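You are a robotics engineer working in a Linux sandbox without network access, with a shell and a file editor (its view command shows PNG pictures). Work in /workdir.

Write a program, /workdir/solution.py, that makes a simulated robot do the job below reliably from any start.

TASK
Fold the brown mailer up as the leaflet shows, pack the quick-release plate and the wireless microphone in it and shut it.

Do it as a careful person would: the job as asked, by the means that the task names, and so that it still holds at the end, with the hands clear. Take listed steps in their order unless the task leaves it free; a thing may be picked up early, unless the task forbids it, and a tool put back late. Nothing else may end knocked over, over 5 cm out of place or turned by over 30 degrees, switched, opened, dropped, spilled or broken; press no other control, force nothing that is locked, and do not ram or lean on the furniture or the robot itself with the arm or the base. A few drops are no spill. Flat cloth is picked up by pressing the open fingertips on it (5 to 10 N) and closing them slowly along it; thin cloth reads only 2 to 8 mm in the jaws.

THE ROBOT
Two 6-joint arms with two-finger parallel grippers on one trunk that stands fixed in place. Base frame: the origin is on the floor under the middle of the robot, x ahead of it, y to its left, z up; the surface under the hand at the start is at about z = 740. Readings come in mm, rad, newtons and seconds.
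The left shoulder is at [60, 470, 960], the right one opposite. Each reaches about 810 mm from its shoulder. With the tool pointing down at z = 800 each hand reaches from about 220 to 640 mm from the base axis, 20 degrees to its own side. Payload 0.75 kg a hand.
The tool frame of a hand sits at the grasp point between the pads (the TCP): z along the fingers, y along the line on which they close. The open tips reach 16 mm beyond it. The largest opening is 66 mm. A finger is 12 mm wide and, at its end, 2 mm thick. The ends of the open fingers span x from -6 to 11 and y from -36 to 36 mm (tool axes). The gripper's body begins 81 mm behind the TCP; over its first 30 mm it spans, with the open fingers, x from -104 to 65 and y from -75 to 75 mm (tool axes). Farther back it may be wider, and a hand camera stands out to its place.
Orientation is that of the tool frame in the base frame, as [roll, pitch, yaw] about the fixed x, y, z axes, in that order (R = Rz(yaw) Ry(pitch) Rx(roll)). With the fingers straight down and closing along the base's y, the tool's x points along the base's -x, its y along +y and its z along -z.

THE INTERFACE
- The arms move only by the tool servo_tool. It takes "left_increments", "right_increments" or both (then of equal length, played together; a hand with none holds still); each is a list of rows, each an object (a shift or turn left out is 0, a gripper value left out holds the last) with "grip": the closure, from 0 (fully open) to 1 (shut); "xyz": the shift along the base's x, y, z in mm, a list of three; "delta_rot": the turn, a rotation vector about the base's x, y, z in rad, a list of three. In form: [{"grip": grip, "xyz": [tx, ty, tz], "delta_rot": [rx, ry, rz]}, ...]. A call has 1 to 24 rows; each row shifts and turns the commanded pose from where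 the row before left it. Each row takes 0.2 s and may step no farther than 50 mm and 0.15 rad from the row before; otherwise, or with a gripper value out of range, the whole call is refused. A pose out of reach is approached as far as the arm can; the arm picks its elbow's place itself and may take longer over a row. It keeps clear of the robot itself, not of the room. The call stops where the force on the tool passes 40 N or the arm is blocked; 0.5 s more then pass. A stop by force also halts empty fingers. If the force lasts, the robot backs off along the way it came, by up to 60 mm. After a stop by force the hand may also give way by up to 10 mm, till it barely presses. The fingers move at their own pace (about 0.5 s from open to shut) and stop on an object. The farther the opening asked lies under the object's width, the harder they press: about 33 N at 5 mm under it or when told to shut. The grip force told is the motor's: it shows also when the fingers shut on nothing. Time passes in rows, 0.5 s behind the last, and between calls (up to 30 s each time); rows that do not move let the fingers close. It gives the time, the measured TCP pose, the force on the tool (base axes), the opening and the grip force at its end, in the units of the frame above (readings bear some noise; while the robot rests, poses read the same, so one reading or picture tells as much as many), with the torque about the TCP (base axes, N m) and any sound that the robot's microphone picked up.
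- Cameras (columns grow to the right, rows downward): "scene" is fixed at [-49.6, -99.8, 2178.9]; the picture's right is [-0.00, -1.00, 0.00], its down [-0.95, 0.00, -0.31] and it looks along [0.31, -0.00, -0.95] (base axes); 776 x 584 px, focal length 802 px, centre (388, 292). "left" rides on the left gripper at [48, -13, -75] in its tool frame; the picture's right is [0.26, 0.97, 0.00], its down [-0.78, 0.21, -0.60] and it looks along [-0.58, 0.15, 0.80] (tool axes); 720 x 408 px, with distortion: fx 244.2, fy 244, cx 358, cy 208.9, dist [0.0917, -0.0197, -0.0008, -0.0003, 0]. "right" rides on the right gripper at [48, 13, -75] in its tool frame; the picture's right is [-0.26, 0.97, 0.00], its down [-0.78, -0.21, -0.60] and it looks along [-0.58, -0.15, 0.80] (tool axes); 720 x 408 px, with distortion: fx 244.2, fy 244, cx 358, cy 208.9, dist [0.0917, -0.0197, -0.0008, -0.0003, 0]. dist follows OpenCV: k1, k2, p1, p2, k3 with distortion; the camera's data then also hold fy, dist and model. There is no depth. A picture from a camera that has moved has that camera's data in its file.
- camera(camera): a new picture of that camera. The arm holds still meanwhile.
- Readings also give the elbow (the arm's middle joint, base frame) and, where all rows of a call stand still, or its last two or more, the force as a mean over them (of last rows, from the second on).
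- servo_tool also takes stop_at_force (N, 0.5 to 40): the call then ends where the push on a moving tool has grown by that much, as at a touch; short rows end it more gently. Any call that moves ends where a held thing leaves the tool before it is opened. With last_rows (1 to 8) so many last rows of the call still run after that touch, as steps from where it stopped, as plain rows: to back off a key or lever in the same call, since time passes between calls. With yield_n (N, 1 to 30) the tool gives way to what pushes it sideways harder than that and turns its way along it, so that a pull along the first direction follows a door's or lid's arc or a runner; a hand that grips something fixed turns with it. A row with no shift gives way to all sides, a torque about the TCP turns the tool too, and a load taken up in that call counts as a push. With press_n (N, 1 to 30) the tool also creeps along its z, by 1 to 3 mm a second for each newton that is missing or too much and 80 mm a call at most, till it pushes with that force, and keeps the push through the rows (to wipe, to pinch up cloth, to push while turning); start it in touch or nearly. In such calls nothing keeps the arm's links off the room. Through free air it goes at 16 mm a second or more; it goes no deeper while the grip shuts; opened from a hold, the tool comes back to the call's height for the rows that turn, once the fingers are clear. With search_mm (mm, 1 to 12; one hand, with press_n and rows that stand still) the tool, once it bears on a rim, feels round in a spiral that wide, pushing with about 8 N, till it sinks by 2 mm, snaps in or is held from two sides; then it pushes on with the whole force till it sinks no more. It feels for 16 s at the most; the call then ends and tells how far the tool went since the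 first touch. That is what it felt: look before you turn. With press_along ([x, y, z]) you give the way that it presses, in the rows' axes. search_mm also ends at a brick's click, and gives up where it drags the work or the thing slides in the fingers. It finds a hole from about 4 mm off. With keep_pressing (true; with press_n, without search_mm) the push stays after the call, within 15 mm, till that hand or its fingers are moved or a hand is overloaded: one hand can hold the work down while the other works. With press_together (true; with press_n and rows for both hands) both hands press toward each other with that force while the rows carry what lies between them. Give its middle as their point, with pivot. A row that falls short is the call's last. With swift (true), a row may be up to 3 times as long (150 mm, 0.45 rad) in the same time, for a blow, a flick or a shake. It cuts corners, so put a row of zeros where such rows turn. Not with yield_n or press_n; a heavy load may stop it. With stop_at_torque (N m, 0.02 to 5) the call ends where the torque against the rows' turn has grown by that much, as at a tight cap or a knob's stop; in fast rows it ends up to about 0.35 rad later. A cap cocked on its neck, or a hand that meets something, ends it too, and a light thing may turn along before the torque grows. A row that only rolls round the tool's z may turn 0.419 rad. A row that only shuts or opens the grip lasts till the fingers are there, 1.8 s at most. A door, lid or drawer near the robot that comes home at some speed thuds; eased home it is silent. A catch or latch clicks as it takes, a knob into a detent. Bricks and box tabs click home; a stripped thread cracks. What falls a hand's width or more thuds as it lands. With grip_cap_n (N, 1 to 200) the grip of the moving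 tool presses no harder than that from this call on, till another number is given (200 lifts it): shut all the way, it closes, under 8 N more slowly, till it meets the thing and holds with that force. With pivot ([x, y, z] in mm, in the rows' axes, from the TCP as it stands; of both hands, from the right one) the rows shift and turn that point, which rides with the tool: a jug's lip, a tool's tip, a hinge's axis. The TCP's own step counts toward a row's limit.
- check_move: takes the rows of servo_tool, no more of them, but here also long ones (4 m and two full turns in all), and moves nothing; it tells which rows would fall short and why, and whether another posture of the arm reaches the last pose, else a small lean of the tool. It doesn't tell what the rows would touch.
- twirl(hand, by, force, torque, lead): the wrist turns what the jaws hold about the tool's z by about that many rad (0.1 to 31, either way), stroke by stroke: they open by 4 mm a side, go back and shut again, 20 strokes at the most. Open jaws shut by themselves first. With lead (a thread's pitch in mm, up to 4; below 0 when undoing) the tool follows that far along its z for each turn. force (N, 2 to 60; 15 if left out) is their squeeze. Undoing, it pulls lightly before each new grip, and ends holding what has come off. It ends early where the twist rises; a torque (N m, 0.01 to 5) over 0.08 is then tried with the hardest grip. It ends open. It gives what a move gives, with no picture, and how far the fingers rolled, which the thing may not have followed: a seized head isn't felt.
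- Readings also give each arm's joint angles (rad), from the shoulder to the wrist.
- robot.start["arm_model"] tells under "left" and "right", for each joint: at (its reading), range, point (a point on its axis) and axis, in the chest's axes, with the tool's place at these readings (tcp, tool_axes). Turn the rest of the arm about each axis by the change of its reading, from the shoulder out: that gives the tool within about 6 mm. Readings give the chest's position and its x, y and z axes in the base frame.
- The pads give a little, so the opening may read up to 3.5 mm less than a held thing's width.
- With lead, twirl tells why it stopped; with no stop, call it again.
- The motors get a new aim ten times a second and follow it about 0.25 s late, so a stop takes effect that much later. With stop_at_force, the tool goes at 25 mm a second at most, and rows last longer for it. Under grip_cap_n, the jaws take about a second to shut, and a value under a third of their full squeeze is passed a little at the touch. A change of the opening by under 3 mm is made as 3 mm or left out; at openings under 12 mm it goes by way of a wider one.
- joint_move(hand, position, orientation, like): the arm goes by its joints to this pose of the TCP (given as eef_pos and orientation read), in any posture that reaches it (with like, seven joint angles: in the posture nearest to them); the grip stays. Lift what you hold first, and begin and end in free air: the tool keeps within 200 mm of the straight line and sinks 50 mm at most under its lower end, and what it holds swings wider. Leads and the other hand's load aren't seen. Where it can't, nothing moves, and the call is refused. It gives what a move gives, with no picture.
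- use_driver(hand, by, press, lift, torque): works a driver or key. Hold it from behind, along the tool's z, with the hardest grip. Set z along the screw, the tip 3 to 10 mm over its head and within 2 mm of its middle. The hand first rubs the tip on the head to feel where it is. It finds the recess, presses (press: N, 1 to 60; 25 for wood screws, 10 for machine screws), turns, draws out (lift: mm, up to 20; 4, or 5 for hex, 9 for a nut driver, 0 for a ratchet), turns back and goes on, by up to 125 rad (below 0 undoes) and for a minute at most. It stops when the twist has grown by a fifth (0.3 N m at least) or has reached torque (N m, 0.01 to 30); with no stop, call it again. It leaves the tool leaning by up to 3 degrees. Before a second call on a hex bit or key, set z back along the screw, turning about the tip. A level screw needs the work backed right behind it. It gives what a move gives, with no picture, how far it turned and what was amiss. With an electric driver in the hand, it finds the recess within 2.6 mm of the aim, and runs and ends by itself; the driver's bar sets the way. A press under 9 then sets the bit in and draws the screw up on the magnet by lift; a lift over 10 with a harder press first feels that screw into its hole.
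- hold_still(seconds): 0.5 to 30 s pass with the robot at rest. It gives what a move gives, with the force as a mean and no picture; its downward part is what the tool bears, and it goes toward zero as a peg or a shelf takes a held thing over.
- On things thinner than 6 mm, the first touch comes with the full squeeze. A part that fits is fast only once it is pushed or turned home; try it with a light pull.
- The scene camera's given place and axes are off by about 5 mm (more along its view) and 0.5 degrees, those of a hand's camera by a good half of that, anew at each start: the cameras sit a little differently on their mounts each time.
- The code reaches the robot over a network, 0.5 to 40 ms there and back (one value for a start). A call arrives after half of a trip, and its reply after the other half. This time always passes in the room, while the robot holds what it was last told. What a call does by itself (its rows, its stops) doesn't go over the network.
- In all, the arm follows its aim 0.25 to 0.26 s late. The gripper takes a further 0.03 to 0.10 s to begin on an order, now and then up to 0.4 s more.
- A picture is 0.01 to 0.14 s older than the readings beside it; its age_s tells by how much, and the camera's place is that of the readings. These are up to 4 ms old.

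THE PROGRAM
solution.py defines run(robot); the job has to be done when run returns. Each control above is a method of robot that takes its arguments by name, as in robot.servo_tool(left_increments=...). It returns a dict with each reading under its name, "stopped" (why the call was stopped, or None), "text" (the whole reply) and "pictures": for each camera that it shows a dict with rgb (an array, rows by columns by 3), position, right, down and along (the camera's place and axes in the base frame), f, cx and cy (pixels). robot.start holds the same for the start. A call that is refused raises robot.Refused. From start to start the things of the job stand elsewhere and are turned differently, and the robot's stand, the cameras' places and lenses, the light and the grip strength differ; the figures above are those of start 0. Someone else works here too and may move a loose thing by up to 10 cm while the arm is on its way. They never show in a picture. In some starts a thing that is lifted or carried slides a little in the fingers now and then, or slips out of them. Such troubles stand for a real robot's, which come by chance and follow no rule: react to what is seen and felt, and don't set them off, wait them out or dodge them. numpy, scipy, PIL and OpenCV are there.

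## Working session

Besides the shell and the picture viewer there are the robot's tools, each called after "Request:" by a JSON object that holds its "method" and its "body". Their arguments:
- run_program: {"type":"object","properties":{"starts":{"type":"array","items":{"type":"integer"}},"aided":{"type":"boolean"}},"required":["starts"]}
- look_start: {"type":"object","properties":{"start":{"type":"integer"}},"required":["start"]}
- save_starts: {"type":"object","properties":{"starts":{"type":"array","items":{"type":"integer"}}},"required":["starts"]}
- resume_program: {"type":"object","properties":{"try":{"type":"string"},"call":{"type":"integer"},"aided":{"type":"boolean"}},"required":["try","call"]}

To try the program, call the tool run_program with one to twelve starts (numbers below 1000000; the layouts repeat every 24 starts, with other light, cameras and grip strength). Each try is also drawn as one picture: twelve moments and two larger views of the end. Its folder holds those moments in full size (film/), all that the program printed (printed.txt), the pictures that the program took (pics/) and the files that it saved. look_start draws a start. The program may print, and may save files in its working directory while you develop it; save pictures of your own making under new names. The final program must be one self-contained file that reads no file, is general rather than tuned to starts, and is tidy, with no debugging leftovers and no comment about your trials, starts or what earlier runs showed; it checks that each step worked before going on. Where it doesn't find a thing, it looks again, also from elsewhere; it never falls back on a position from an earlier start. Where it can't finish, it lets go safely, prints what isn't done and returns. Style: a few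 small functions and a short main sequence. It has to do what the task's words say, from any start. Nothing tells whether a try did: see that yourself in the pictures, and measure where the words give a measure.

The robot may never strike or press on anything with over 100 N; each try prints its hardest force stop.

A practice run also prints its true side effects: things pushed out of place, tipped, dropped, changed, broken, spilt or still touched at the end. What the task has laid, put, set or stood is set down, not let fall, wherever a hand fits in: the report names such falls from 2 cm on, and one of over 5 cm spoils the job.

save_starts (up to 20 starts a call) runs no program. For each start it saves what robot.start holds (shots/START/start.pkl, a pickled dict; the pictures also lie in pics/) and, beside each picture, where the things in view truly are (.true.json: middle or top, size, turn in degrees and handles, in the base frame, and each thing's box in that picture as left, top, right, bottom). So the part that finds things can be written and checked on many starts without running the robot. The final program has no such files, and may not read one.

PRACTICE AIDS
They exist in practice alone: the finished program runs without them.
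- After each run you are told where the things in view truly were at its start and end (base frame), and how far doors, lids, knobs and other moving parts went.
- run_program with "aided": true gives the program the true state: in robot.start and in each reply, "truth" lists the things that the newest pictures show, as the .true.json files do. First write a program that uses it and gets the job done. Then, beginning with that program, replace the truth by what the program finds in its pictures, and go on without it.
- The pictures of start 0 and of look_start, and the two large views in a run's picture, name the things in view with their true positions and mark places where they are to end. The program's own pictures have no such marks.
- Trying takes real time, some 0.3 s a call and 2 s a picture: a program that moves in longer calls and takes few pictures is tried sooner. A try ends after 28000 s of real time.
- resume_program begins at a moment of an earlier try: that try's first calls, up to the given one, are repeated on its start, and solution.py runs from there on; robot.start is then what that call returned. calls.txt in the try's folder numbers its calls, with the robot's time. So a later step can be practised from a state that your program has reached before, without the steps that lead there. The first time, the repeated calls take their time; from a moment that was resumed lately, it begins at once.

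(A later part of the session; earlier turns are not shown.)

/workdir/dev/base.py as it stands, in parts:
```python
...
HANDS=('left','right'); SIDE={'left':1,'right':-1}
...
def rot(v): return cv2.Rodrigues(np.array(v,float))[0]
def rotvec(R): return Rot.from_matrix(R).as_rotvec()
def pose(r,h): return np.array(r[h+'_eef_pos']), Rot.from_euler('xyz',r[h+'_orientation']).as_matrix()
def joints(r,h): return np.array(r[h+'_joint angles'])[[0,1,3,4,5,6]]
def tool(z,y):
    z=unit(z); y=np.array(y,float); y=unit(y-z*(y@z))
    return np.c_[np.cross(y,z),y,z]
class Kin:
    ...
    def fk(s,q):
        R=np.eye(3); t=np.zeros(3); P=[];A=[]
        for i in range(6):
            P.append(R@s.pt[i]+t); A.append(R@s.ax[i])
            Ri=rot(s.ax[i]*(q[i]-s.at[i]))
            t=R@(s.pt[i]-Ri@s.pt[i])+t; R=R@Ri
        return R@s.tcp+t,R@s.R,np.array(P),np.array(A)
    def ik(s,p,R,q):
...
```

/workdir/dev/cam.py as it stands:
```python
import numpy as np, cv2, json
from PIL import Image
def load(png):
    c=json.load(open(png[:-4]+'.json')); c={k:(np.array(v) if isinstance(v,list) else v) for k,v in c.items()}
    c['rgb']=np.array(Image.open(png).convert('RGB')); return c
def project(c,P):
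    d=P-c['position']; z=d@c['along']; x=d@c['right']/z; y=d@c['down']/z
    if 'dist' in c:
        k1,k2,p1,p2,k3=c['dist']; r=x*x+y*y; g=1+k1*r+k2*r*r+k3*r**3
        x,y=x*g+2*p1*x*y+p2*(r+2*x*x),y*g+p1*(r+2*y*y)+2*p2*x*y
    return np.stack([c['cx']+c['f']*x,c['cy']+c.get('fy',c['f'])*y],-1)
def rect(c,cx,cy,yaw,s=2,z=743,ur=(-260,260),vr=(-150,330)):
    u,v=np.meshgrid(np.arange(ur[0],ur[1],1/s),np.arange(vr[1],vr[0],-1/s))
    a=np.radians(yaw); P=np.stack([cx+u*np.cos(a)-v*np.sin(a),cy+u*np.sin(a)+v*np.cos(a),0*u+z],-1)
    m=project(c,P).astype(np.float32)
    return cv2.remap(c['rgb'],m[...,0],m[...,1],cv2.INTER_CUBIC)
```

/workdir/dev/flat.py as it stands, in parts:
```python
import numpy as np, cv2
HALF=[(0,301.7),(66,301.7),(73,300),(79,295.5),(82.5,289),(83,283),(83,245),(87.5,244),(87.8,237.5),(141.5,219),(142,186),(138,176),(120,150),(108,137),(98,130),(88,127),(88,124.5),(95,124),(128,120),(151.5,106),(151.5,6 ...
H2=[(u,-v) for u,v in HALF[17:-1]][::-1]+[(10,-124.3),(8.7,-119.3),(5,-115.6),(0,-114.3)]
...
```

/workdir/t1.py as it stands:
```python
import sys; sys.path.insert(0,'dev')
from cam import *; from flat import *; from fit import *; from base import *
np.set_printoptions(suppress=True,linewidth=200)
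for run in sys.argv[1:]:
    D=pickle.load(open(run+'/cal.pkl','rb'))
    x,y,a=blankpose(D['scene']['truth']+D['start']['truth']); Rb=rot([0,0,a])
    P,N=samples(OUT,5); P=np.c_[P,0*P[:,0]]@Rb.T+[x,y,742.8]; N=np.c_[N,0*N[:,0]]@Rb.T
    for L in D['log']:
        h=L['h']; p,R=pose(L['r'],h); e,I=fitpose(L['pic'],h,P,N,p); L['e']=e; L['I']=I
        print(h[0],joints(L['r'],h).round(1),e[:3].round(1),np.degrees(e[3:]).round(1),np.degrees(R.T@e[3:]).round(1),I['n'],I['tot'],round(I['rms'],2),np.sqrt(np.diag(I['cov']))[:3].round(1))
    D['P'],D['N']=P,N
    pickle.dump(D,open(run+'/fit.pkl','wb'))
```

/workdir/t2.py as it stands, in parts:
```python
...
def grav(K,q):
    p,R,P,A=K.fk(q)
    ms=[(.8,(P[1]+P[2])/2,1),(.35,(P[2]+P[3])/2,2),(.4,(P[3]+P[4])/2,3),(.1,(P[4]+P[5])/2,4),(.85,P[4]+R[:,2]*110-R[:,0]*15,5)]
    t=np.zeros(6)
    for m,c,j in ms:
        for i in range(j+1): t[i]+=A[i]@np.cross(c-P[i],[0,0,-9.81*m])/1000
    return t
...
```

View /workdir/v/a.png

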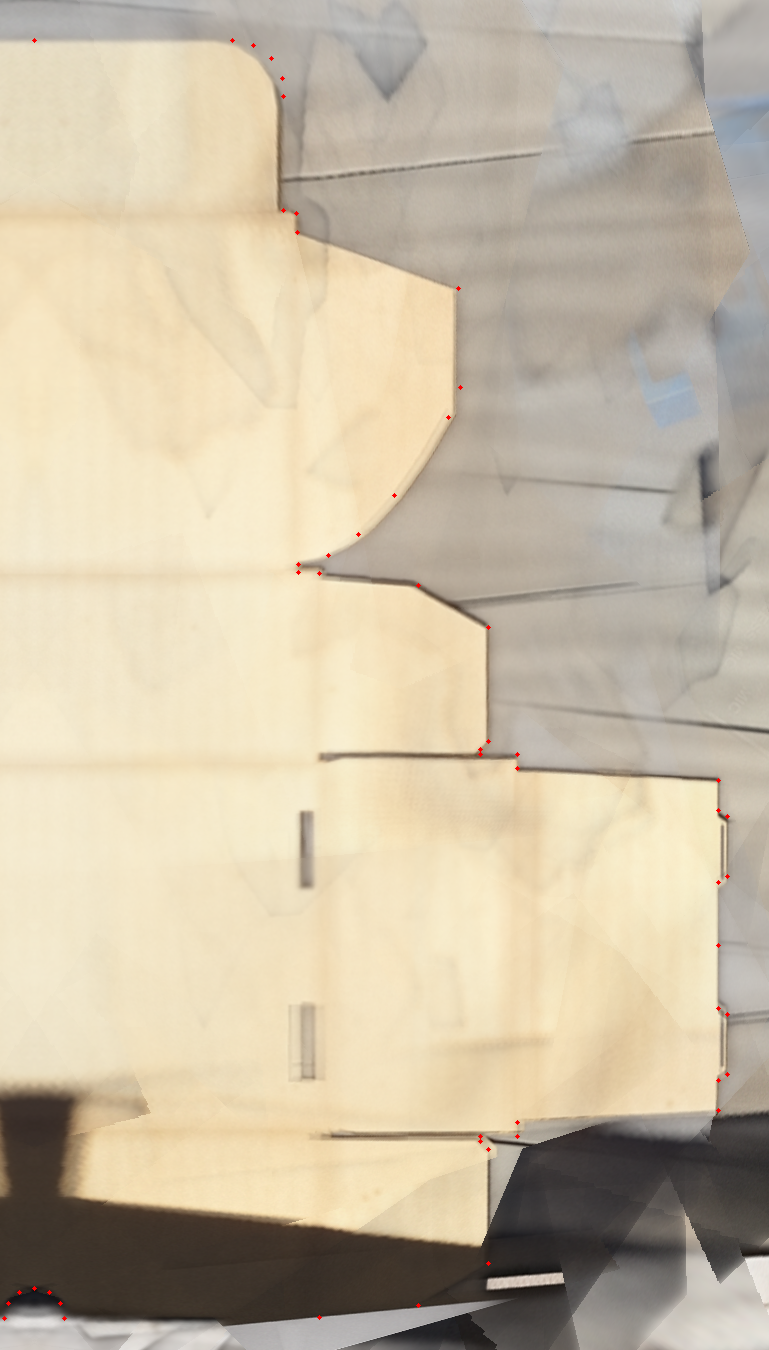

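```bash
cd /workdir; python3 - <<'E'
import re
s=open('dev/flat.py').read()
s=s.replace("(66,301.7),(73,300),(79,295.5),(82.5,289),(83,283),(83,245),(87.5,244),(87.8,237.5),(141.5,219),(142,186),(138,176),(120,150),(108,137),(98,130),(88,127)","(61,301.7),(69,300),(75.5,295.5),(79.8,289),(81.3,281),(81.3,244.5),(87.3,244.5),(87.5,237.3),(140.2,219),(140.2,176),(130,161.5),(120.5,150),(108.5,137),(98,130),(88,127)")
open('dev/flat.py','w').write(s)
E
python3 t1.py runs/004_start13 runs/004_start5 >/dev/null; python3 t2.py runs/004_start13 runs/004_start5 | grep -v "'grav'\]\|'dir'\]\|'gsign'\]"
cat > t4.py <<'E'
import sys; sys.path.insert(0,'dev')
from base import *
exec(open('t2.py').read().split('def cols')[0].split('np.set')[1].split('\n',1)[1])
np.set_printoptions(suppress=True,linewidth=200)
for run in ('runs/004_start13','runs/004_start5'):
  D=pickle.load(open(run+'/fit.pkl','rb'))
  for h in HANDS:
    K=Kin(D['start']['arm_model'][h]); Ls=[L for L in D['log'] if L['h']==h]
    E=[];S=[];T=[]
    for L in Ls:
        q,_=K.ik(*pose(L['r'],h),joints(L['r'],h)); qc=L['qc']
        p,R=L['cmd']; prev=K.fk(L['q0']); qb,_=K.ik(p+(prev[0]-p)*.15,rot(rotvec(prev[1]@R.T)*.15)@R,qc)
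        E.append(q-qc); S.append(qc-qb); T.append(grav(K,q))
    E,S,T=map(np.array,(E,S,T))
    print(run,h)
    for j in range(6):
        A=np.c_[np.ones(len(E)),np.tanh(S[:,j]/.005),T[:,j]]; x=np.linalg.lstsq(A,E[:,j],rcond=None)[0]
        print('  j',j,(x*1000).round(1),'raw',(E[:,j].std()*1000).round(1),'res',((A@x-E[:,j]).std()*1000).round(1),'T',T[:,j].mean().round(1))
E
python3 t4.py
```

```text
runs/004_start13 left fk-vs-read 0.789092087915833
  [] chi 3.04 [0.8 2.  0.8] [0.3  0.33 0.2 ]
  ['grav', 'base'] chi 1.95 [0.6 1.  0.8] [0.2  0.23 0.22]
  ['grav', 'dir', 'gsign', 'base'] chi 1.87 [0.7 0.9 0.8] [0.17 0.22 0.17]
     [-1.09  0.21 -0.89  2.79 -1.48 -0.17  0.57 -3.68 -4.63 -0.16 -0.17  0.03 -0.01  0.21 -0.34 -0.03 -0.02 -0.04 -0.07 -0.1  -0.02 -0.08  0.09  0.01 -7.53 -2.45  0.96  0.27 -0.18]
  ['grav', 'dir', 'gsign', 'base', 'gain'] chi 1.59 [0.5 1.1 0.9] [0.16 0.19 0.17]
runs/004_start13 right fk-vs-read 0.8573943028017084
  [] chi 2.51 [1.2 1.5 1. ] [0.26 0.16 0.22]
  ['grav', 'base'] chi 1.93 [1.  1.6 1. ] [0.23 0.13 0.17]
  ['grav', 'dir', 'gsign', 'base'] chi 1.65 [0.7 1.2 0.9] [0.23 0.14 0.21]
     [-0.28  1.09 -0.98  1.01 -1.77 -1.41 -2.27 -2.24  0.46 -0.41 -0.16 -0.01 -0.06  0.13  0.67  0.01 -0.05 -0.06 -0.12 -0.07 -0.   -0.09 -0.04  0.05 -7.85 -0.11  1.79  0.11 -0.19]
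  ['grav', 'dir', 'gsign', 'base', 'gain'] chi 1.54 [0.6 1.1 0.9] [0.26 0.13 0.19]
runs/004_start5 left fk-vs-read 0.9654322896740268
  [] chi 2.07 [1.4 1.  0.9] [0.26 0.13 0.29]
  ['grav', 'base'] chi 1.55 [0.9 1.1 0.9] [0.24 0.11 0.29]
  ['grav', 'dir', 'gsign', 'base'] chi 1.42 [0.8 1.  0.7] [0.24 0.1  0.39]
     [ 0.56 -0.77 -0.18 -2.49 -0.71  0.62 -1.22  3.18 -0.25 -0.3   0.28 -0.03  0.03  0.1   0.51  0.18  0.01 -0.06 -0.06  0.   -0.   -0.1   0.   -0.13 -5.32 -6.46 -1.8   0.24  0.08]
  ['grav', 'dir', 'gsign', 'base', 'gain'] chi 1.44 [0.9 1.  0.7] [0.22 0.14 0.41]
runs/004_start5 right fk-vs-read 0.9895449250381603
  [] chi 1.99 [0.8 0.8 0.8] [0.2  0.13 0.19]
  ['grav', 'base'] chi 1.83 [0.6 0.8 0.9] [0.22 0.13 0.16]
  ['grav', 'dir', 'gsign', 'base'] chi 1.84 [0.5 0.6 0.9] [0.19 0.14 0.21]
     [-0.54  0.52 -1.01  1.93  0.39  0.42 -0.48  1.45 -0.68 -0.26  0.41 -0.01 -0.03  0.2  -0.15  0.35 -0.05 -0.04 -0.04 -0.03 -0.02 -0.07  0.08  0.11 -0.63  0.28  1.85  0.23 -0.15]
  ['grav', 'dir', 'gsign', 'base', 'gain'] chi 1.51 [0.5 0.5 0.6] [0.19 0.1  0.22]
runs/004_start13 left
  j 0 [-9.4 -3.8  0. ] raw 6.9 res 6.0 T 0.0
  j 1 [-67.1 -21.6   9.5] raw 19.3 res 14.9 T 8.0
  j 2 [-28.2  -8.4   5.5] raw 25.9 res 23.8 T 3.6
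  j 3 [ 29.7 -18.9  30.8] raw 49.8 res 45.9 T -0.0
  j 4 [13.7 -3.6 15. ] raw 30.4 res 30.1 T 0.2
  j 5 [ -17.4  -17.1 1125.9] raw 53.1 res 29.1 T -0.0
runs/004_start13 right
  j 0 [-8.2 -2.6  0. ] raw 4.5 res 3.8 T 0.0
  j 1 [-32.1 -19.2   4.8] raw 17.5 res 8.2 T 7.6
  j 2 [ 30.4 -12.1  -6.3] raw 17.7 res 14.4 T 3.6
  j 3 [ 17.   -6.2 -36.5] raw 14.5 res 13.3 T -0.0
  j 4 [ 7.6 -9.2  6.7] raw 17.9 res 15.8 T 0.2
  j 5 [-19.9  -3.2 341.6] raw 14.7 res 12.6 T -0.0
runs/004_start5 left
  j 0 [-0.3 -2.6  0. ] raw 4.9 res 4.2 T 0.0
  j 1 [ -2.1 -21.7   1. ] raw 21.2 res 8.1 T 8.5
  j 2 [-68.   -9.1  22.3] raw 19.6 res 11.6 T 3.8
  j 3 [-10.   -8.5 -34.8] raw 15.3 res 13.4 T 0.0
  j 4 [ 15.6 -12.3 -56.8] raw 19.3 res 15.5 T 0.2
  j 5 [  9.7  -4.1 160.3] raw 13.4 res 12.2 T 0.0
runs/004_start5 right
  j 0 [-6.7 -2.7  0. ] raw 4.9 res 4.1 T 0.0
  j 1 [-25.7 -20.5   4.5] raw 18.7 res 10.5 T 8.6
  j 2 [-12.4 -11.3   3.9] raw 17.0 res 12.9 T 3.9
  j 3 [ 18.8 -10.4 -21.3] raw 26.8 res 25.2 T -0.0
  j 4 [ 21.1 -12.4 -57. ] raw 19.2 res 16.7 T 0.2
  j 5 [-15.3  -1.7 881.8] raw 27.0 res 15.1 T -0.0
```

```bash
cd /workdir; cat > t4.py <<'E'
import sys; sys.path.insert(0,'dev')
from base import *
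np.set_printoptions(suppress=True,linewidth=200)
D=pickle.load(open('runs/004_start5/fit.pkl','rb'))
for h in HANDS[1:]:
    K=Kin(D['start']['arm_model'][h]); Ls=[L for L in D['log'] if L['h']==h]
    for L in Ls:
        q,_=K.ik(*pose(L['r'],h),joints(L['r'],h)); qc=L['qc']; p,R=pose(L['r'],h)
        print((p-L['cmd'][0]).round(1),np.degrees(rotvec(R@L['cmd'][1].T)).round(1),((q-qc)*1000).round(),(qc-L['q0']).round(2),L['r'][h+'_ft_force'])
E
python3 t4.py
```

```text
[-3.6 -6.6  3.5] [ 0.5  0.6 -0.3] [-11. -25.  32.  19.  -4. -16.] [ 0.45  0.87 -0.51 -0.04 -0.47 -0.12] [-10.0, -8.7, 1.9]
[ 0.6 -2.9  1.2] [ 0.6 -0.   0.2] [ -5. -19.  32.   5. -22.  -9.] [ 0.38  0.23 -0.57  0.02  0.45  0.34] [-9.9, -18.0, -0.8]
[ -6.5  -3.1 -10.9] [-0.7  2.8  0.4] [ -5.  21.  -5.  18.  35. -11.] [-0.46 -0.15  0.35  0.27 -0.44 -1.82] [-6.2, -3.9, -2.8]
[-0.6 -4.2 -0.3] [0.5 1.6 0.2] [-13.  -3.   6.  28.  11. -20.] [ 0.14  0.41 -0.74 -0.35  0.48  0.67] [-20.1, -19.0, 0.8]
[-1.6 -4.3 -1.8] [-0.4  1.5  0.5] [ -8. -12.  24.  25.   3. -21.] [ 0.34  0.02 -0.06 -0.15 -0.17  0.39] [-13.2, -23.6, 1.2]
[-0.5 -0.6 -6.6] [-0.9  1.8  0.4] [ -7.  29. -21.  12.  29. -17.] [-0.26 -0.77  1.37  0.36 -0.45 -0.16] [9.1, 9.1, -3.3]
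[-0.7 -5.3  0.4] [-0.2  1.6 -0.4] [-12.  -8.  13.  26.  10. -15.] [ 0.28  0.54 -0.88 -0.26  0.35 -0.18] [-9.6, -17.0, 1.5]
[ -2.8  -1.4 -10.4] [-1.1  2.8  0.7] [ -8.  35. -23.  26.  42. -31.] [-0.33 -0.53  0.86  0.22 -0.56 -0.47] [9.1, 9.3, -4.2]
[-0.5 -4.   1.9] [0.4 0.2 0.1] [ -7. -16.  20.  12.  -9. -15.] [ 0.28  0.06 -0.21 -0.27  0.15  1.63] [-6.5, -11.8, 0.4]
[-2.7 -4.6 -0.2] [0.3 1.3 0.1] [-11.  -6.  11.  23.  14. -20.] [-0.36  0.18 -0.28  0.25  0.09 -1.09] [-12.8, -8.1, 1.5]
[-0.2 -4.9  0.8] [ 0.3 -0.4  0.3] [ -3. -20.  36.  -5. -24.  -3.] [ 0.42  0.09 -0.12 -0.35  0.07  1.77] [-7.8, -14.5, 0.3]
[-3.5 -3.3  0.8] [-0.9 -0.8  0.6] [  9. -14.  25. -25.  -6.  11.] [-0.12  0.1  -0.1   0.03  0.06  0.79] [-10.4, -13.0, 2.1]
[-1.2 -1.1 -0.5] [ 0.3  0.2 -0.3] [ -2.  -9.  19.   6. -12.   1.] [-0.09  0.09 -0.36  0.15  0.31 -1.43] [-11.2, -11.1, 0.3]
[  1.7  -6.3 -23.5] [-1.6  0.7  0.3] [ -7.  29.  25.  -2. -25. -11.] [ 0.24 -0.04  0.02 -0.13  0.04  0.69] [6.6, 9.5, -5.1]
[ -2.4  -5.9 -18.9] [-1.7  0.7 -0.3] [ 1. 33.  6. -8. -7.  9.] [-0.05 -0.16  0.48  0.18 -0.53 -0.54] [7.0, 15.6, -7.0]
[ -5.1  -3.2 -14.6] [-0.8  1.5  0.4] [ -2.  25.   9.  16.  -1. -20.] [-0.35 -0.19  0.23  0.19 -0.2  -0.41] [11.2, 9.3, -4.8]
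[  0.3  -6.3 -13.9] [-1.   0.7 -0.3] [ -8.  22.  14.   3. -15.  -7.] [ 0.29 -0.08  0.02 -0.2   0.17  0.54] [4.8, 7.7, -6.3]
[-3.5 -2.3  0.6] [ 0.3  1.5 -0.1] [ -7.  -5.   6.  25.  13. -14.] [-0.15  0.17 -0.42 -0.17  0.42 -1.42] [-11.8, -12.8, 0.1]
[-1.5  1.3  3.9] [0.5 1.7 0.5] [ -7.  -6. -15.  80.  20. -77.] [-0.07  0.    0.14 -0.51 -0.6   0.25] [2.6, 2.6, 4.1]
[ 0.1  0.2 -4.6] [-0.8  2.   0.3] [ -14.   12.  -17.  119.  -18. -128.] [ 0.28 -0.51  0.9  -0.89 -0.21  0.92] [7.3, 8.5, -5.4]
[-3.9 -2.6  1.4] [-0.6  1.6 -0.2] [-3.  0. -6. 12. 33. -4.] [-0.27  0.63 -1.1   1.21  0.79 -2.03] [-12.2, -10.7, 1.5]
[-0.9 -5.4 -0.9] [-0.2  1.5  0.3] [-12.  -3.   7.  22.  18. -22.] [ 0.15  0.02 -0.21  0.07 -0.02  1.05] [-13.6, -15.8, -0.4]
[ 0.5 -1.4  2.5] [-0.1  1.5 -0.5] [-10.   5. -19.  24.  29.  -9.] [ 0.18  0.06  0.03 -0.11 -0.01 -0.46] [-3.9, -5.7, 2.2]
[ -0.4  -5.3 -18.9] [-1.6  1.8  0.4] [-11.  31.   1.  28.  -0. -31.] [ 0.09 -0.21  0.33 -0.34 -0.32  1.39] [8.3, 17.9, -3.9]
[ -4.1  -4.3 -14.8] [-1.7  2.2  0. ] [ -4.  30.  -7.  32.  19. -27.] [-0.1  -0.16  0.31  0.13 -0.22 -0.67] [7.8, 12.3, -5.6]
[-2.8 -2.9  0.6] [ 0.1  1.7 -0.2] [-8.  1. -4. 20. 24. -7.] [-0.29  0.32 -0.83  0.13  0.75 -0.57] [-18.0, -15.4, -2.1]
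```

```bash
cd /workdir; cat > t4.py <<'E'
import sys; sys.path.insert(0,'dev')
from base import *
from scipy.optimize import least_squares
exec(open('t2.py').read().split('def cols')[0].split('np.set')[1].split('\n',1)[1])
np.set_printoptions(suppress=True,linewidth=200)
for run in ('runs/004_start13','runs/004_start5'):
  D=pickle.load(open(run+'/fit.pkl','rb'))
  for h in HANDS:
    K=Kin(D['start']['arm_model'][h]); Ls=[L for L in D['log'] if L['h']==h]
    Q=[];T=[];G=[];Js=[];Rs=[];E=[]
    for L in Ls:
        q,_=K.ik(*pose(L['r'],h),joints(L['r'],h)); p,R,P,A=K.fk(q); J=np.r_[np.cross(A,p-P).T/1000,A.T]
        T.append(-J.T@np.r_[L['r'][h+'_ft_force'],L['r'][h+'_wrist_torque']]); G.append(grav(K,q)); Js.append(J); Rs.append(R); Q.append(q)
    T=np.array(T);G=np.array(G)
    def dq(x):
        return np.array([K.ik(L['cmd'][0]+x[:3],L['cmd'][1]@rot(x[3:6]),L['qc'])[0]-q for L,q in zip(Ls,Q)])
    d0=dq(np.zeros(6)); Dj=[(dq(np.eye(6)[k]*(3 if k<3 else .02))-d0)/(3 if k<3 else .02) for k in range(6)]
    f=lambda x:(d0+sum(a*b for a,b in zip(Dj,x[:6]))-T*x[6:12]-G*x[12:18]*[0,1,1,1,1,0]).ravel()*1000
    s=least_squares(f,np.r_[np.zeros(6),np.ones(6)*.01,np.zeros(6)],loss='soft_l1',f_scale=2)
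    print(run,h,'off',s.x[:3].round(1),np.degrees(s.x[3:6]).round(2),'kp',(1/s.x[6:12]).round(1),'g',(s.x[12:]*1000).round(2),'res',np.median(abs(s.fun.reshape(-1,6)),0).round(1))
    if h=='right' and '5' in run[-1]:
        for t,g,L in zip(T,G,Ls): print(t.round(2),g.round(1),np.sign(L['qc']-L['q0']))
    print(D['start'][h+'_ft_force'],D['start'][h+'_wrist_torque'],np.round(pose(D['start'],h)[1],3).tolist())
E
python3 t4.py
```

```text
runs/004_start13 left off [ 3.1 -2.6 10.3] [ 0.95 -0.88 -0.09] kp [ 324.5 -185.6  309.   -54.7 -296.5   19.8] g [3922.82   -1.23   -4.64  -20.37   14.69    0.  ] res [2.1 8.6 4.7 5.5 3.7 5.5]
[-1.4, 0.6, -0.7] [-0.02, 0.0, -0.01] [[-1.0, 0.001, -0.011], [0.001, 1.0, 0.009], [0.011, 0.009, -1.0]]
runs/004_start13 right off [ 0.5 -1.2  7. ] [-0.88 -0.59  0.1 ] kp [ 177.9  -53.   352.5  297.4 -713.    38.8] g [18729.82    -4.79    -1.74    -4.61     1.04     0.  ] res [ 2.5 10.7  2.9  2.5  5.1  3.9]
[-0.2, 0.0, -0.5] [0.03, 0.02, -0.03] [[-1.0, -0.001, -0.009], [-0.001, 1.0, -0.009], [0.009, -0.009, -1.0]]
runs/004_start5 left off [1.9 0.8 7.1] [-0.61 -0.74 -0.34] kp [ 265.4  -52.5  366.4  594.7 -517.6   19. ] g [-6600.68    -5.54    -3.26   -20.96     4.27     0.  ] res [ 3.5 15.1  2.4  3.5  2.8  7.1]
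[-0.6, -0.3, 0.0] [0.0, -0.02, 0.01] [[-1.0, -0.0, -0.026], [0.001, 1.0, -0.027], [0.026, -0.027, -0.999]]
runs/004_start5 right off [0.9 0.5 7.1] [-0.81 -0.7  -0.03] kp [ 694.3 -281.2  338.   -69.  -520.7   30.3] g [-102.94   -0.99   -2.06   -2.29    1.09    0.  ] res [2.5 7.9 4.2 3.1 3.7 2.8]
[ 0.24 -1.35 -4.61 -0.05 -2.91 -0.04] [ 0.   8.2  3.7  0.   0.2 -0. ] [ 1.  1. -1. -1. -1. -1.]
[-0.06 -2.5  -5.65  0.13 -3.91  0.05] [0.  9.5 4.1 0.  0.1 0. ] [ 1.  1. -1.  1.  1.  1.]
[-0.48 -2.3  -3.08  0.29 -1.36  0.04] [ 0.   8.8  4.  -0.3  0.2 -0. ] [-1. -1.  1.  1. -1. -1.]
[ 0.59 -3.52 -6.13  0.08 -5.28 -0.02] [ 0.  10.3  4.2 -0.1  0.1 -0. ] [ 1.  1. -1. -1.  1.  1.]
[ 0.74 -3.32 -5.94 -0.14 -5.48  0.02] [ 0.  10.5  4.4  0.1  0.3 -0. ] [ 1.  1. -1. -1. -1.  1.]
[ 0.38  0.08  3.97 -0.11  2.22  0.04] [ 0.   6.6  3.3 -0.1  0.2  0. ] [-1. -1.  1.  1. -1. -1.]
[-0.03 -2.25 -5.45 -0.08 -3.71 -0.04] [ 0.   9.5  4.  -0.1  0.1 -0. ] [ 1.  1. -1. -1.  1. -1.]
[-0.1  -0.34  3.69 -0.18  2.06  0.07] [ 0.   6.9  3.4 -0.2  0.2 -0. ] [-1. -1.  1.  1. -1. -1.]
[ 0.43 -1.03 -4.44  0.07 -2.39 -0.02] [0.  7.5 3.8 0.  0.3 0. ] [ 1.  1. -1. -1.  1.  1.]
[-1.14 -0.69 -4.24  0.11 -2.65  0.05] [ 0.   8.5  4.  -0.2  0.3  0. ] [-1.  1. -1.  1.  1. -1.]
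[ 0.47 -1.83 -5.13 -0.11 -3.02 -0.03] [0.  8.8 3.9 0.2 0.2 0. ] [ 1.  1. -1. -1.  1.  1.]
[-0.2  -1.47 -4.91 -0.19 -3.16  0.03] [0.  8.9 3.7 0.2 0.1 0. ] [-1.  1. -1.  1.  1.  1.]
[-0.83 -1.44 -3.95 -0.18 -3.03 -0.02] [ 0.   9.6  4.2 -0.   0.2  0. ] [-1.  1. -1.  1.  1. -1.]
[ 0.65 -1.2   1.94  0.14  2.56 -0.04] [ 0.   9.5  4.1  0.2  0.1 -0. ] [ 1. -1.  1. -1.  1.  1.]
[-0.81 -0.88  4.02 -0.27  2.83  0.04] [ 0.   8.6  3.7 -0.   0.3  0. ] [-1. -1.  1.  1. -1. -1.]
[ 0.32 -0.6   3.69 -0.17  2.06  0.04] [ 0.   7.9  3.6 -0.1  0.4  0. ] [-1. -1.  1.  1. -1. -1.]
[-0.01 -1.5   1.87 -0.09  1.73 -0.01] [0.  7.5 3.6 0.  0.3 0. ] [ 1. -1.  1. -1.  1.  1.]
[ 0.17 -1.63 -5.22 -0.08 -3.25 -0.04] [ 0.   8.6  3.9 -0.1  0.1 -0. ] [-1.  1. -1. -1.  1. -1.]
[-0.18  2.63  2.45  0.23  0.75 -0.01] [ 0.   8.8  4.1  0.1  0.5 -0.1] [-1.  1.  1. -1. -1.  1.]
[-0.22 -0.8   2.95  0.36  1.09 -0.  ] [ 0.   5.2  3.1  0.1  0.1 -0.1] [ 1. -1.  1. -1. -1.  1.]
[-0.11 -1.46 -4.67 -0.05 -3.12 -0.03] [ 0.   8.9  3.7 -0.1 -0.  -0. ] [-1.  1. -1.  1.  1. -1.]
[-0.52 -2.01 -5.43  0.19 -3.88  0.04] [ 0.   9.5  4.3 -0.2  0.3 -0. ] [ 1.  1. -1.  1. -1.  1.]
[-0.21  0.56 -1.07 -0.18 -1.06 -0.08] [ 0.   9.5  4.  -0.1  0.1 -0. ] [ 1.  1.  1. -1. -1. -1.]
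[-0.98  0.1   4.88  0.14  3.36 -0.02] [ 0.   8.9  4.   0.2  0.3 -0. ] [ 1. -1.  1. -1. -1.  1.]
[-0.19 -0.9   3.52  0.15  2.25  0.06] [ 0.   7.9  3.6 -0.   0.3 -0. ] [-1. -1.  1.  1. -1. -1.]
[-0.14 -3.16 -6.07  0.04 -4.51 -0.04] [ 0.   9.7  4.1 -0.1  0.   0. ] [-1.  1. -1.  1.  1. -1.]
[-0.7, -1.1, -0.4] [0.02, 0.02, -0.01] [[-1.0, -0.002, -0.009], [-0.002, 1.0, -0.009], [0.009, -0.009, -1.0]]
```

```bash
cd /workdir; cat > dev/e.py <<'E'
def run(robot):
    log=[]
    def call(tag,f,**a):
        r=getattr(robot,f)(**a); log.append((tag,f,a,{k:v for k,v in r.items() if k not in('pictures','truth')})); return r
    K={h:Kin(robot.start['arm_model'][h]) for h in HANDS}
    rng=np.random.default_rng(1)
    poses=[([330,200,850],[0,0,-1],[0,1,0]),([330,40,830],[.25,-.6,-.75],[1,.3,0]),([420,150,850],[.0,-.6,-.75],[0,1,0])]
    for k,(p,z,y) in enumerate(poses):
        cmd={}
        for h in HANDS:
            m=np.array([1,SIDE[h],1]); P=np.array(p)*m+[0,SIDE[h]*50,0]; R=tool(z*m,y*m*SIDE[h]); cmd[h]=(P,R)
            call('jm','joint_move',hand=h,position=P.tolist(),orientation=Rot.from_matrix(R).as_euler('xyz').tolist())
        for ax in range(3):
            for d in [6]*4+[-6]*8+[6]*4:
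                call('st%d'%ax,'servo_tool',**{h+'_increments':[dict(xyz=(np.eye(3)[ax]*d).tolist())] for h in HANDS})
        for i in range(2): call('hold','hold_still',seconds=2)
        off={h:np.zeros(6) for h in HANDS}
        for i in range(25):
            a={}; n=int(rng.integers(2,6))
            for h in HANDS:
                t=rng.uniform(-1,1,6)*[35,35,35,.12,.12,.12]; d=(t-off[h])/n; off[h]=t
                a[h+'_increments']=[dict(xyz=d[:3].tolist(),delta_rot=d[3:].tolist())]*n
            call('rnd','servo_tool',**a)
    pickle.dump(dict(log=log,start=robot.start),open('log.pkl','wb'))
E
cat dev/base.py dev/e.py > solution.py
```

```text
(no output)
```

Request:
{"method": "run_program", "body": {"starts": [13]}}

```text
start 13: the program ran to its end; ended at 233 s after 231 calls; force stops 0; side effects: none; picture: runs/005_start13/film.png
truly, at the start (base frame, mm): brown mailer middle [287.0, -17.0, 741.0], turned -85.0 degrees; quick-release plate middle [507.0, 217.0, 748.0], turned 1.0 degrees; brown mailer inside top [291.0, -17.0, 743.0], turned -85.0 degrees; wireless microphone middle [451.0, -298.0, 749.0], turned 132.0 degrees; brown mailer left back ear middle [367.0, 113.0, 741.0], turned to 0.0 degrees (shut 90.0, open 0.0); brown mailer left lid wing middle [461.0, 110.0, 741.0], turned to 0.0 degrees (shut 90.0, open 0.0); brown mailer left wall top middle [272.0, 147.0, 741.0], turned to 0.0 degrees (shut 90.0, open 0.0); brown mailer left inner wall middle [269.0, 181.0, 741.0], turned to 0.0 degrees (shut 90.0, open 0.0); brown mailer left outer wall middle [275.0, 112.0, 741.0], turned to 0.0 degrees (shut 90.0, open 0.0); brown mailer back wall middle [380.0, -9.0, 741.0], turned to -0.0 degrees (shut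 90.0, open 0.0); brown mailer lid middle [470.0, 0.0, 741.0], turned to -0.0 degrees (shut 90.0, open 0.0); brown mailer left front ear middle [184.0, 97.0, 741.0], turned to -0.0 degrees (shut 90.0, open 0.0); brown mailer tuck flap middle [558.0, 7.0, 741.0], turned to -0.0 degrees (shut 90.0, open 0.0); brown mailer right inner wall middle [305.0, -215.0, 741.0], turned to 0.0 degrees (shut 90.0, open 0.0); brown mailer right wall top middle [302.0, -181.0, 741.0], turned to 0.0 degrees (shut 90.0, open 0.0); brown mailer right outer wall middle [298.0, -147.0, 741.0], turned to 0.0 degrees (shut 90.0, open 0.0)
truly, at the end (base frame, mm): brown mailer middle [287.0, -17.0, 741.0], turned -85.0 degrees; quick-release plate middle [507.0, 217.0, 748.0], turned 1.0 degrees; brown mailer inside top [291.0, -17.0, 743.0], turned -85.0 degrees; wireless microphone middle [451.0, -298.0, 749.0], turned 132.0 degrees; brown mailer right lid wing middle [481.0, -110.0, 741.0], turned to 0.0 degrees (shut 90.0, open 0.0); brown mailer right back ear middle [389.0, -131.0, 741.0], turned to 0.0 degrees (shut 90.0, open 0.0); brown mailer left lid wing middle [461.0, 110.0, 741.0], turned to 0.0 degrees (shut 90.0, open 0.0); brown mailer left back ear middle [367.0, 113.0, 741.0], turned to 0.0 degrees (shut 90.0, open 0.0); brown mailer right wall top middle [302.0, -181.0, 741.0], turned to 0.0 degrees (shut 90.0, open 0.0); brown mailer left inner wall middle [269.0, 181.0, 741.0], turned to 0.0 degrees (shut 90.0, open 0.0); brown mailer right inner wall middle [305.0, -215.0, 741.0], turned to 0.0 degrees (shut 90.0, open 0.0); brown mailer right outer wall middle [298.0, -147.0, 741.0], turned to 0.0 degrees (shut 90.0, open 0.0); brown mailer left wall top middle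 [272.0, 147.0, 741.0], turned to 0.0 degrees (shut 90.0, open 0.0); brown mailer lid middle [470.0, 0.0, 741.0], turned to -0.0 degrees (shut 90.0, open 0.0); brown mailer back wall middle [380.0, -9.0, 741.0], turned to -0.0 degrees (shut 90.0, open 0.0); brown mailer left outer wall middle [275.0, 112.0, 741.0], turned to 0.0 degrees (shut 90.0, open 0.0)
truly, parts that move: brown mailer left back ear turns from 90 (shut) to 0 (open) degrees: 0 at the start, 0 to 0 on the way, 0 at the end; brown mailer left lid wing turns from 90 (shut) to 0 (open) degrees: 0 at the start, 0 to 0 on the way, 0 at the end; brown mailer left wall top turns from 90 (shut) to 0 (open) degrees: 0 at the start, 0 to 0 on the way, 0 at the end; brown mailer left inner wall turns from 90 (shut) to 0 (open) degrees: 0 at the start, 0 to 0 on the way, 0 at the end; brown mailer left outer wall turns from 90 (shut) to 0 (open) degrees: 0 at the start, 0 to 0 on the way, 0 at the end; brown mailer back wall turns from 90 (shut) to 0 (open) degrees: -0 at the start, -0 to -0 on the way, -0 at the end; brown mailer lid turns from 90 (shut) to 0 (open) degrees: -0 at the start, -0 to -0 on the way, -0 at the end; brown mailer left front ear turns from 90 (shut) to 0 (open) degrees: -0 at the start, -0 to -0 on the way, -0 at the end
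```

```bash
cd /workdir; cat > t4.py <<'E'
import sys; sys.path.insert(0,'dev')
from base import *
exec(open('t2.py').read().split('def cols')[0].split('np.set')[1].split('\n',1)[1])
np.set_printoptions(suppress=True,linewidth=200)
D=pickle.load(open('runs/005_start13/log.pkl','rb'))
S={}
for h in HANDS:
    K=Kin(D['start']['arm_model'][h]); cmd=None; S[h]=[]
    for tag,f,a,r in D['log']:
        path=[]
        if f=='joint_move':
            if a['hand']!=h: continue
            cmd=(np.array(a['position']),Rot.from_euler('xyz',a['orientation']).as_matrix())
        elif f=='servo_tool':
            for row in a[h+'_increments']:
                cmd=(cmd[0]+row['xyz'],rot(row.get('delta_rot',[0,0,0]))@cmd[1]); path.append(K.ik(*cmd,joints(r,h))[0])
        if cmd is None: continue
        qc,_=K.ik(*cmd,joints(r,h)); q,_=K.ik(*pose(r,h),joints(r,h))
        S[h].append(dict(tag=tag,qc=qc,q=q,path=path,g=grav(K,q),F=r[h+'_ft_force'],e=pose(r,h)[0]-cmd[0]))
pickle.dump(S,open('S.pkl','wb'))
for s in S['right'][76:76+56]: print(s['tag'],((s['qc']-S['right'][76]['qc'])*1000).round().astype(int),((s['q']-s['qc'])*1000).round().astype(int),s['e'].round(1))
E
python3 t4.py
```

```text
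jm [0 0 0 0 0 0] [ -2   3  -1  12   8 -11] [ 2.  -1.4 -1.5]
st0 [-13   8 -16 -52  -6  42] [  5   2  15  34   8 -33] [-4.2 -3.6 -5.2]
st0 [ -26   17  -32 -102  -13   83] [  6   0  19  37   8 -34] [-5.1 -4.  -5.2]
st0 [ -39   25  -48 -149  -20  121] [  4   4  17  40   7 -40] [-4.5 -4.1 -6.5]
st0 [ -52   34  -64 -194  -28  157] [  7   2  17  37  10 -33] [-5.  -3.3 -5.7]
st0 [ -39   25  -48 -149  -20  121] [  0  11   1  31   2 -25] [-0.1 -0.7 -4.5]
st0 [ -26   17  -32 -102  -13   83] [  0  19   2  29   1 -25] [-1.4 -1.8 -8.7]
st0 [-13   8 -16 -52  -6  42] [ -1  28  -2  26  -1 -24] [ -0.9  -2.  -11.8]
st0 [0 0 0 0 0 0] [ -2  35   2  41  -2 -39] [ -1.8  -3.8 -15.7]
st0 [ 14  -8  15  55   6 -45] [ -2  35   2  40  -4 -39] [ -2.1  -3.8 -15.6]
st0 [ 28 -16  30 113  12 -92] [ -3  33   2  31  -4 -29] [ -1.5  -4.  -14.8]
st0 [  42  -24   45  173   17 -142] [ -3  34   2  42  -3 -39] [ -1.3  -4.2 -14.9]
st0 [  56  -31   59  236   22 -194] [ -3  34   2  35  -3 -34] [ -1.4  -4.4 -15.1]
st0 [  42  -24   45  173   17 -142] [  4  25  17  48   2 -47] [ -6.   -7.  -15.7]
st0 [ 28 -16  30 112  12 -92] [  6  17  21  54   5 -52] [ -6.5  -6.9 -13.2]
st0 [ 14  -8  15  55   6 -45] [ 0  9 14  6  2 -8] [-3.9 -5.2 -8.3]
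st0 [0 0 0 0 0 0] [ 4  4 13 10  5 -9] [-4.2 -3.8 -5.9]
st1 [ 11  10 -18 -26   8  36] [ 0  3 12  0 -2  1] [-3.4 -3.9 -5.2]
st1 [ 22  20 -37 -56  17  75] [ -1   0  13 -11  -2  12] [-3.4 -4.2 -4.3]
st1 [ 33  30 -56 -90  24 118] [ -3   2  13 -11  -2  13] [-2.7 -4.9 -5. ]
st1 [  43   40  -75 -128   32  165] [ -3   2  12 -25  -4  24] [-3.1 -4.5 -5. ]
st1 [ 33  30 -56 -89  24 118] [  6  12  -4 -27   5  30] [-2.3  0.7 -5.3]
st1 [ 22  20 -37 -55  17  75] [  6  23  -2 -18   8  24] [ -3.1  -1.4 -11. ]
st1 [ 11  10 -18 -26   8  35] [ 5 33 -3  0  5  3] [ -3.4  -2.  -15. ]
st1 [0 0 0 0 0 0] [ 3 36 -4 -6  3  7] [ -3.1  -2.5 -15.9]
st1 [-12 -10  18  22  -9 -32] [ 5 33 -3 -9  6 13] [ -3.5  -2.3 -14.9]
st1 [-23 -19  36  41 -18 -61] [  5  33  -3 -10   7  13] [ -3.5  -2.3 -14.6]
st1 [-36 -28  53  57 -27 -88] [  3  33  -7 -30   6  32] [ -2.7  -1.7 -14. ]
st1 [ -48  -38   71   70  -36 -112] [  4  35  -7 -22   6  24] [ -2.7  -1.5 -14.4]
st1 [-36 -28  53  57 -27 -88] [-4 26 10 -7 -3  3] [ -4.4  -6.4 -14.4]
st1 [-23 -19  36  41 -18 -61] [-4 16 11 -8 -5  7] [ -3.7  -5.5 -10.4]
st1 [-12 -10  18  22  -9 -32] [-3  6 14 -8 -1  7] [-3.5 -5.4 -6.8]
st1 [0 0 0 0 0 0] [-3  0 14 -6 -2  6] [-2.8 -5.  -4.5]
st2 [  0 -17  -2 -88   3  90] [-3 18 14  4 -3 -4] [ -4.2  -6.3 -12.4]
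st2 [   0  -33   -4 -179    5  183] [-2 34 14  9 -3 -8] [ -5.9  -7.5 -19.7]
st2 [   0  -49   -6 -272    5  278] [ -3  33  13 -14  -5  10] [ -5.7  -7.5 -19.2]
st2 [   0  -65   -9 -364    3  372] [-3 34 13 -2 -3  0] [ -5.4  -7.3 -19.9]
st2 [   0  -49   -6 -272    5  278] [ -2  18   9 -23  -5  22] [ -3.8  -4.9 -11.3]
st2 [   0  -33   -4 -180    5  183] [ -2   3   5 -22  -3  22] [-1.5 -2.5 -3.3]
st2 [  0 -17  -2 -88   3  90] [ -3   3   3 -22  -2  19] [-0.9 -2.3 -3. ]
st2 [0 0 0 0 0 0] [ -2   3   2 -25   4  24] [ 0.  -2.3 -2.6]
st2 [  0  17   1  83  -5 -85] [-3  3  1 -2  4  0] [ 0.9 -1.8 -2.1]
st2 [   0   34    2  163  -11 -166] [-3  4 -1 -5  4  3] [ 1.1 -1.6 -2. ]
st2 [   0   52    3  236  -18 -241] [ -2   4   1   9   2 -10] [ 0.9 -1.5 -2. ]
st2 [   0   69    3  303  -26 -310] [-2  3  0  2  5 -2] [ 0.7 -1.6 -2. ]
st2 [   0   52    3  236  -18 -241] [ -2  22   2  20  -5 -19] [-1.9 -2.7 -9.8]
st2 [   0   34    2  163  -11 -166] [ -1  35   2  11  -4 -12] [ -3.5  -4.5 -16.4]
st2 [  0  17   1  84  -5 -86] [ -2  34   4  16  -5 -17] [ -3.4  -4.6 -16.2]
st2 [0 0 0 0 0 0] [ -3  37   6  15  -4 -17] [ -4.   -5.6 -18.1]
hold [0 0 0 0 0 0] [ -2  34   7   9  -3 -12] [ -4.4  -5.5 -17.3]
hold [0 0 0 0 0 0] [-2 33  6  0 -3 -3] [ -4.2  -5.4 -16.8]
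rnd [   63    47   227  1103  -301 -1075] [ -8   5  -6 -14   9   5] [ 2.5 -1.2 -2.1]
rnd [ -82   53   19  292  -91 -236] [  2   4  19  30  -6 -27] [-5.5 -3.8 -5.6]
rnd [   3    8   17  254  -20 -339] [ -4  36  15  26  -7 -23] [ -5.3  -8.1 -19.6]
rnd [ -33  125   37  672 -191 -808] [ 3  5 -5 -8 11  8] [-0.3  0.2 -2.3]
rnd [  -4  -41  -29 -665   42  616] [  0  35   8 -33   0  38] [ -5.2  -6.7 -19.4]
```

```bash
cd /workdir; cat > t5.py <<'E'
import sys; sys.path.insert(0,'dev')
from base import *
from scipy.optimize import least_squares
np.set_printoptions(suppress=True,linewidth=200)
S=pickle.load(open('S.pkl','rb'))
for h in HANDS:
  for j in range(6):
    def sim(x):
        r=[];q=None
        for s in S[h]:
            if s['tag']=='jm' or q is None: q=s['q'][j]; continue
            g=s['g'][j]-[0,8,3.8,0,.2,0][j]; c=x[0]+x[2]*g; w=abs(x[1]+x[3]*g)
            for p in s['path']: q=np.clip(q,p[j]+(c-w)/1000,p[j]+(c+w)/1000)
            if abs(s['q'][4])>.45 or j in(0,1,2,4): r.append((q-s['q'][j])*1000)
            q=s['q'][j]
        return np.r_[r,x[2:]*.3]
    f=least_squares(sim,[0,8,0,0],loss='soft_l1',f_scale=2); 
    print(h,j,f.x.round(1),'res',np.percentile(abs(f.fun),[50,90,100]).round(1),'g',np.percentile([s['g'][j] for s in S[h]],[0,100]).round(1))
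E
python3 t5.py
```

```text
left 0 [-0.2  3.8  0.   0. ] res [  1.    3.2 200.2] g [0. 0.]
left 1 [21.8 21.3  1.7  2.4] res [ 1.1  4.8 39.3] g [5.1 7.9]
left 2 [ 7.7 10.8  3.3  2.5] res [ 1.5  7.  38.4] g [2.7 3.6]
left 3 [-1.3  3.6  5.   0.4] res [1.2 4.  7.8] g [-0.4  0.1]
left 4 [0.6 5.4 5.1 0.9] res [  1.8   5.9 176.2] g [-0.3  0.8]
left 5 [-0.1  3.9 24.3  0.1] res [ 1.8  5.4 10.9] g [-0.   0.1]
right 0 [0.4 3.6 0.  0. ] res [ 1.   4.7 97.5] g [0. 0.]
right 1 [22.5 19.1  2.7  1.7] res [ 1.1  4.4 74.5] g [5.1 7.8]
right 2 [ 2.8 11.  -6.1  3.7] res [ 1.6  7.3 54.2] g [2.3 3.7]
right 3 [-1.4  3.3  0.1  1.4] res [ 1.2  4.8 99.2] g [-0.4  0.2]
right 4 [-1.6  4.5  2.5 -0.1] res [  1.9   7.2 146. ] g [-0.3  0.8]
right 5 [  1.4   3.8 -35.1   2.9] res [  1.9   6.2 206.5] g [-0.   0.1]
```

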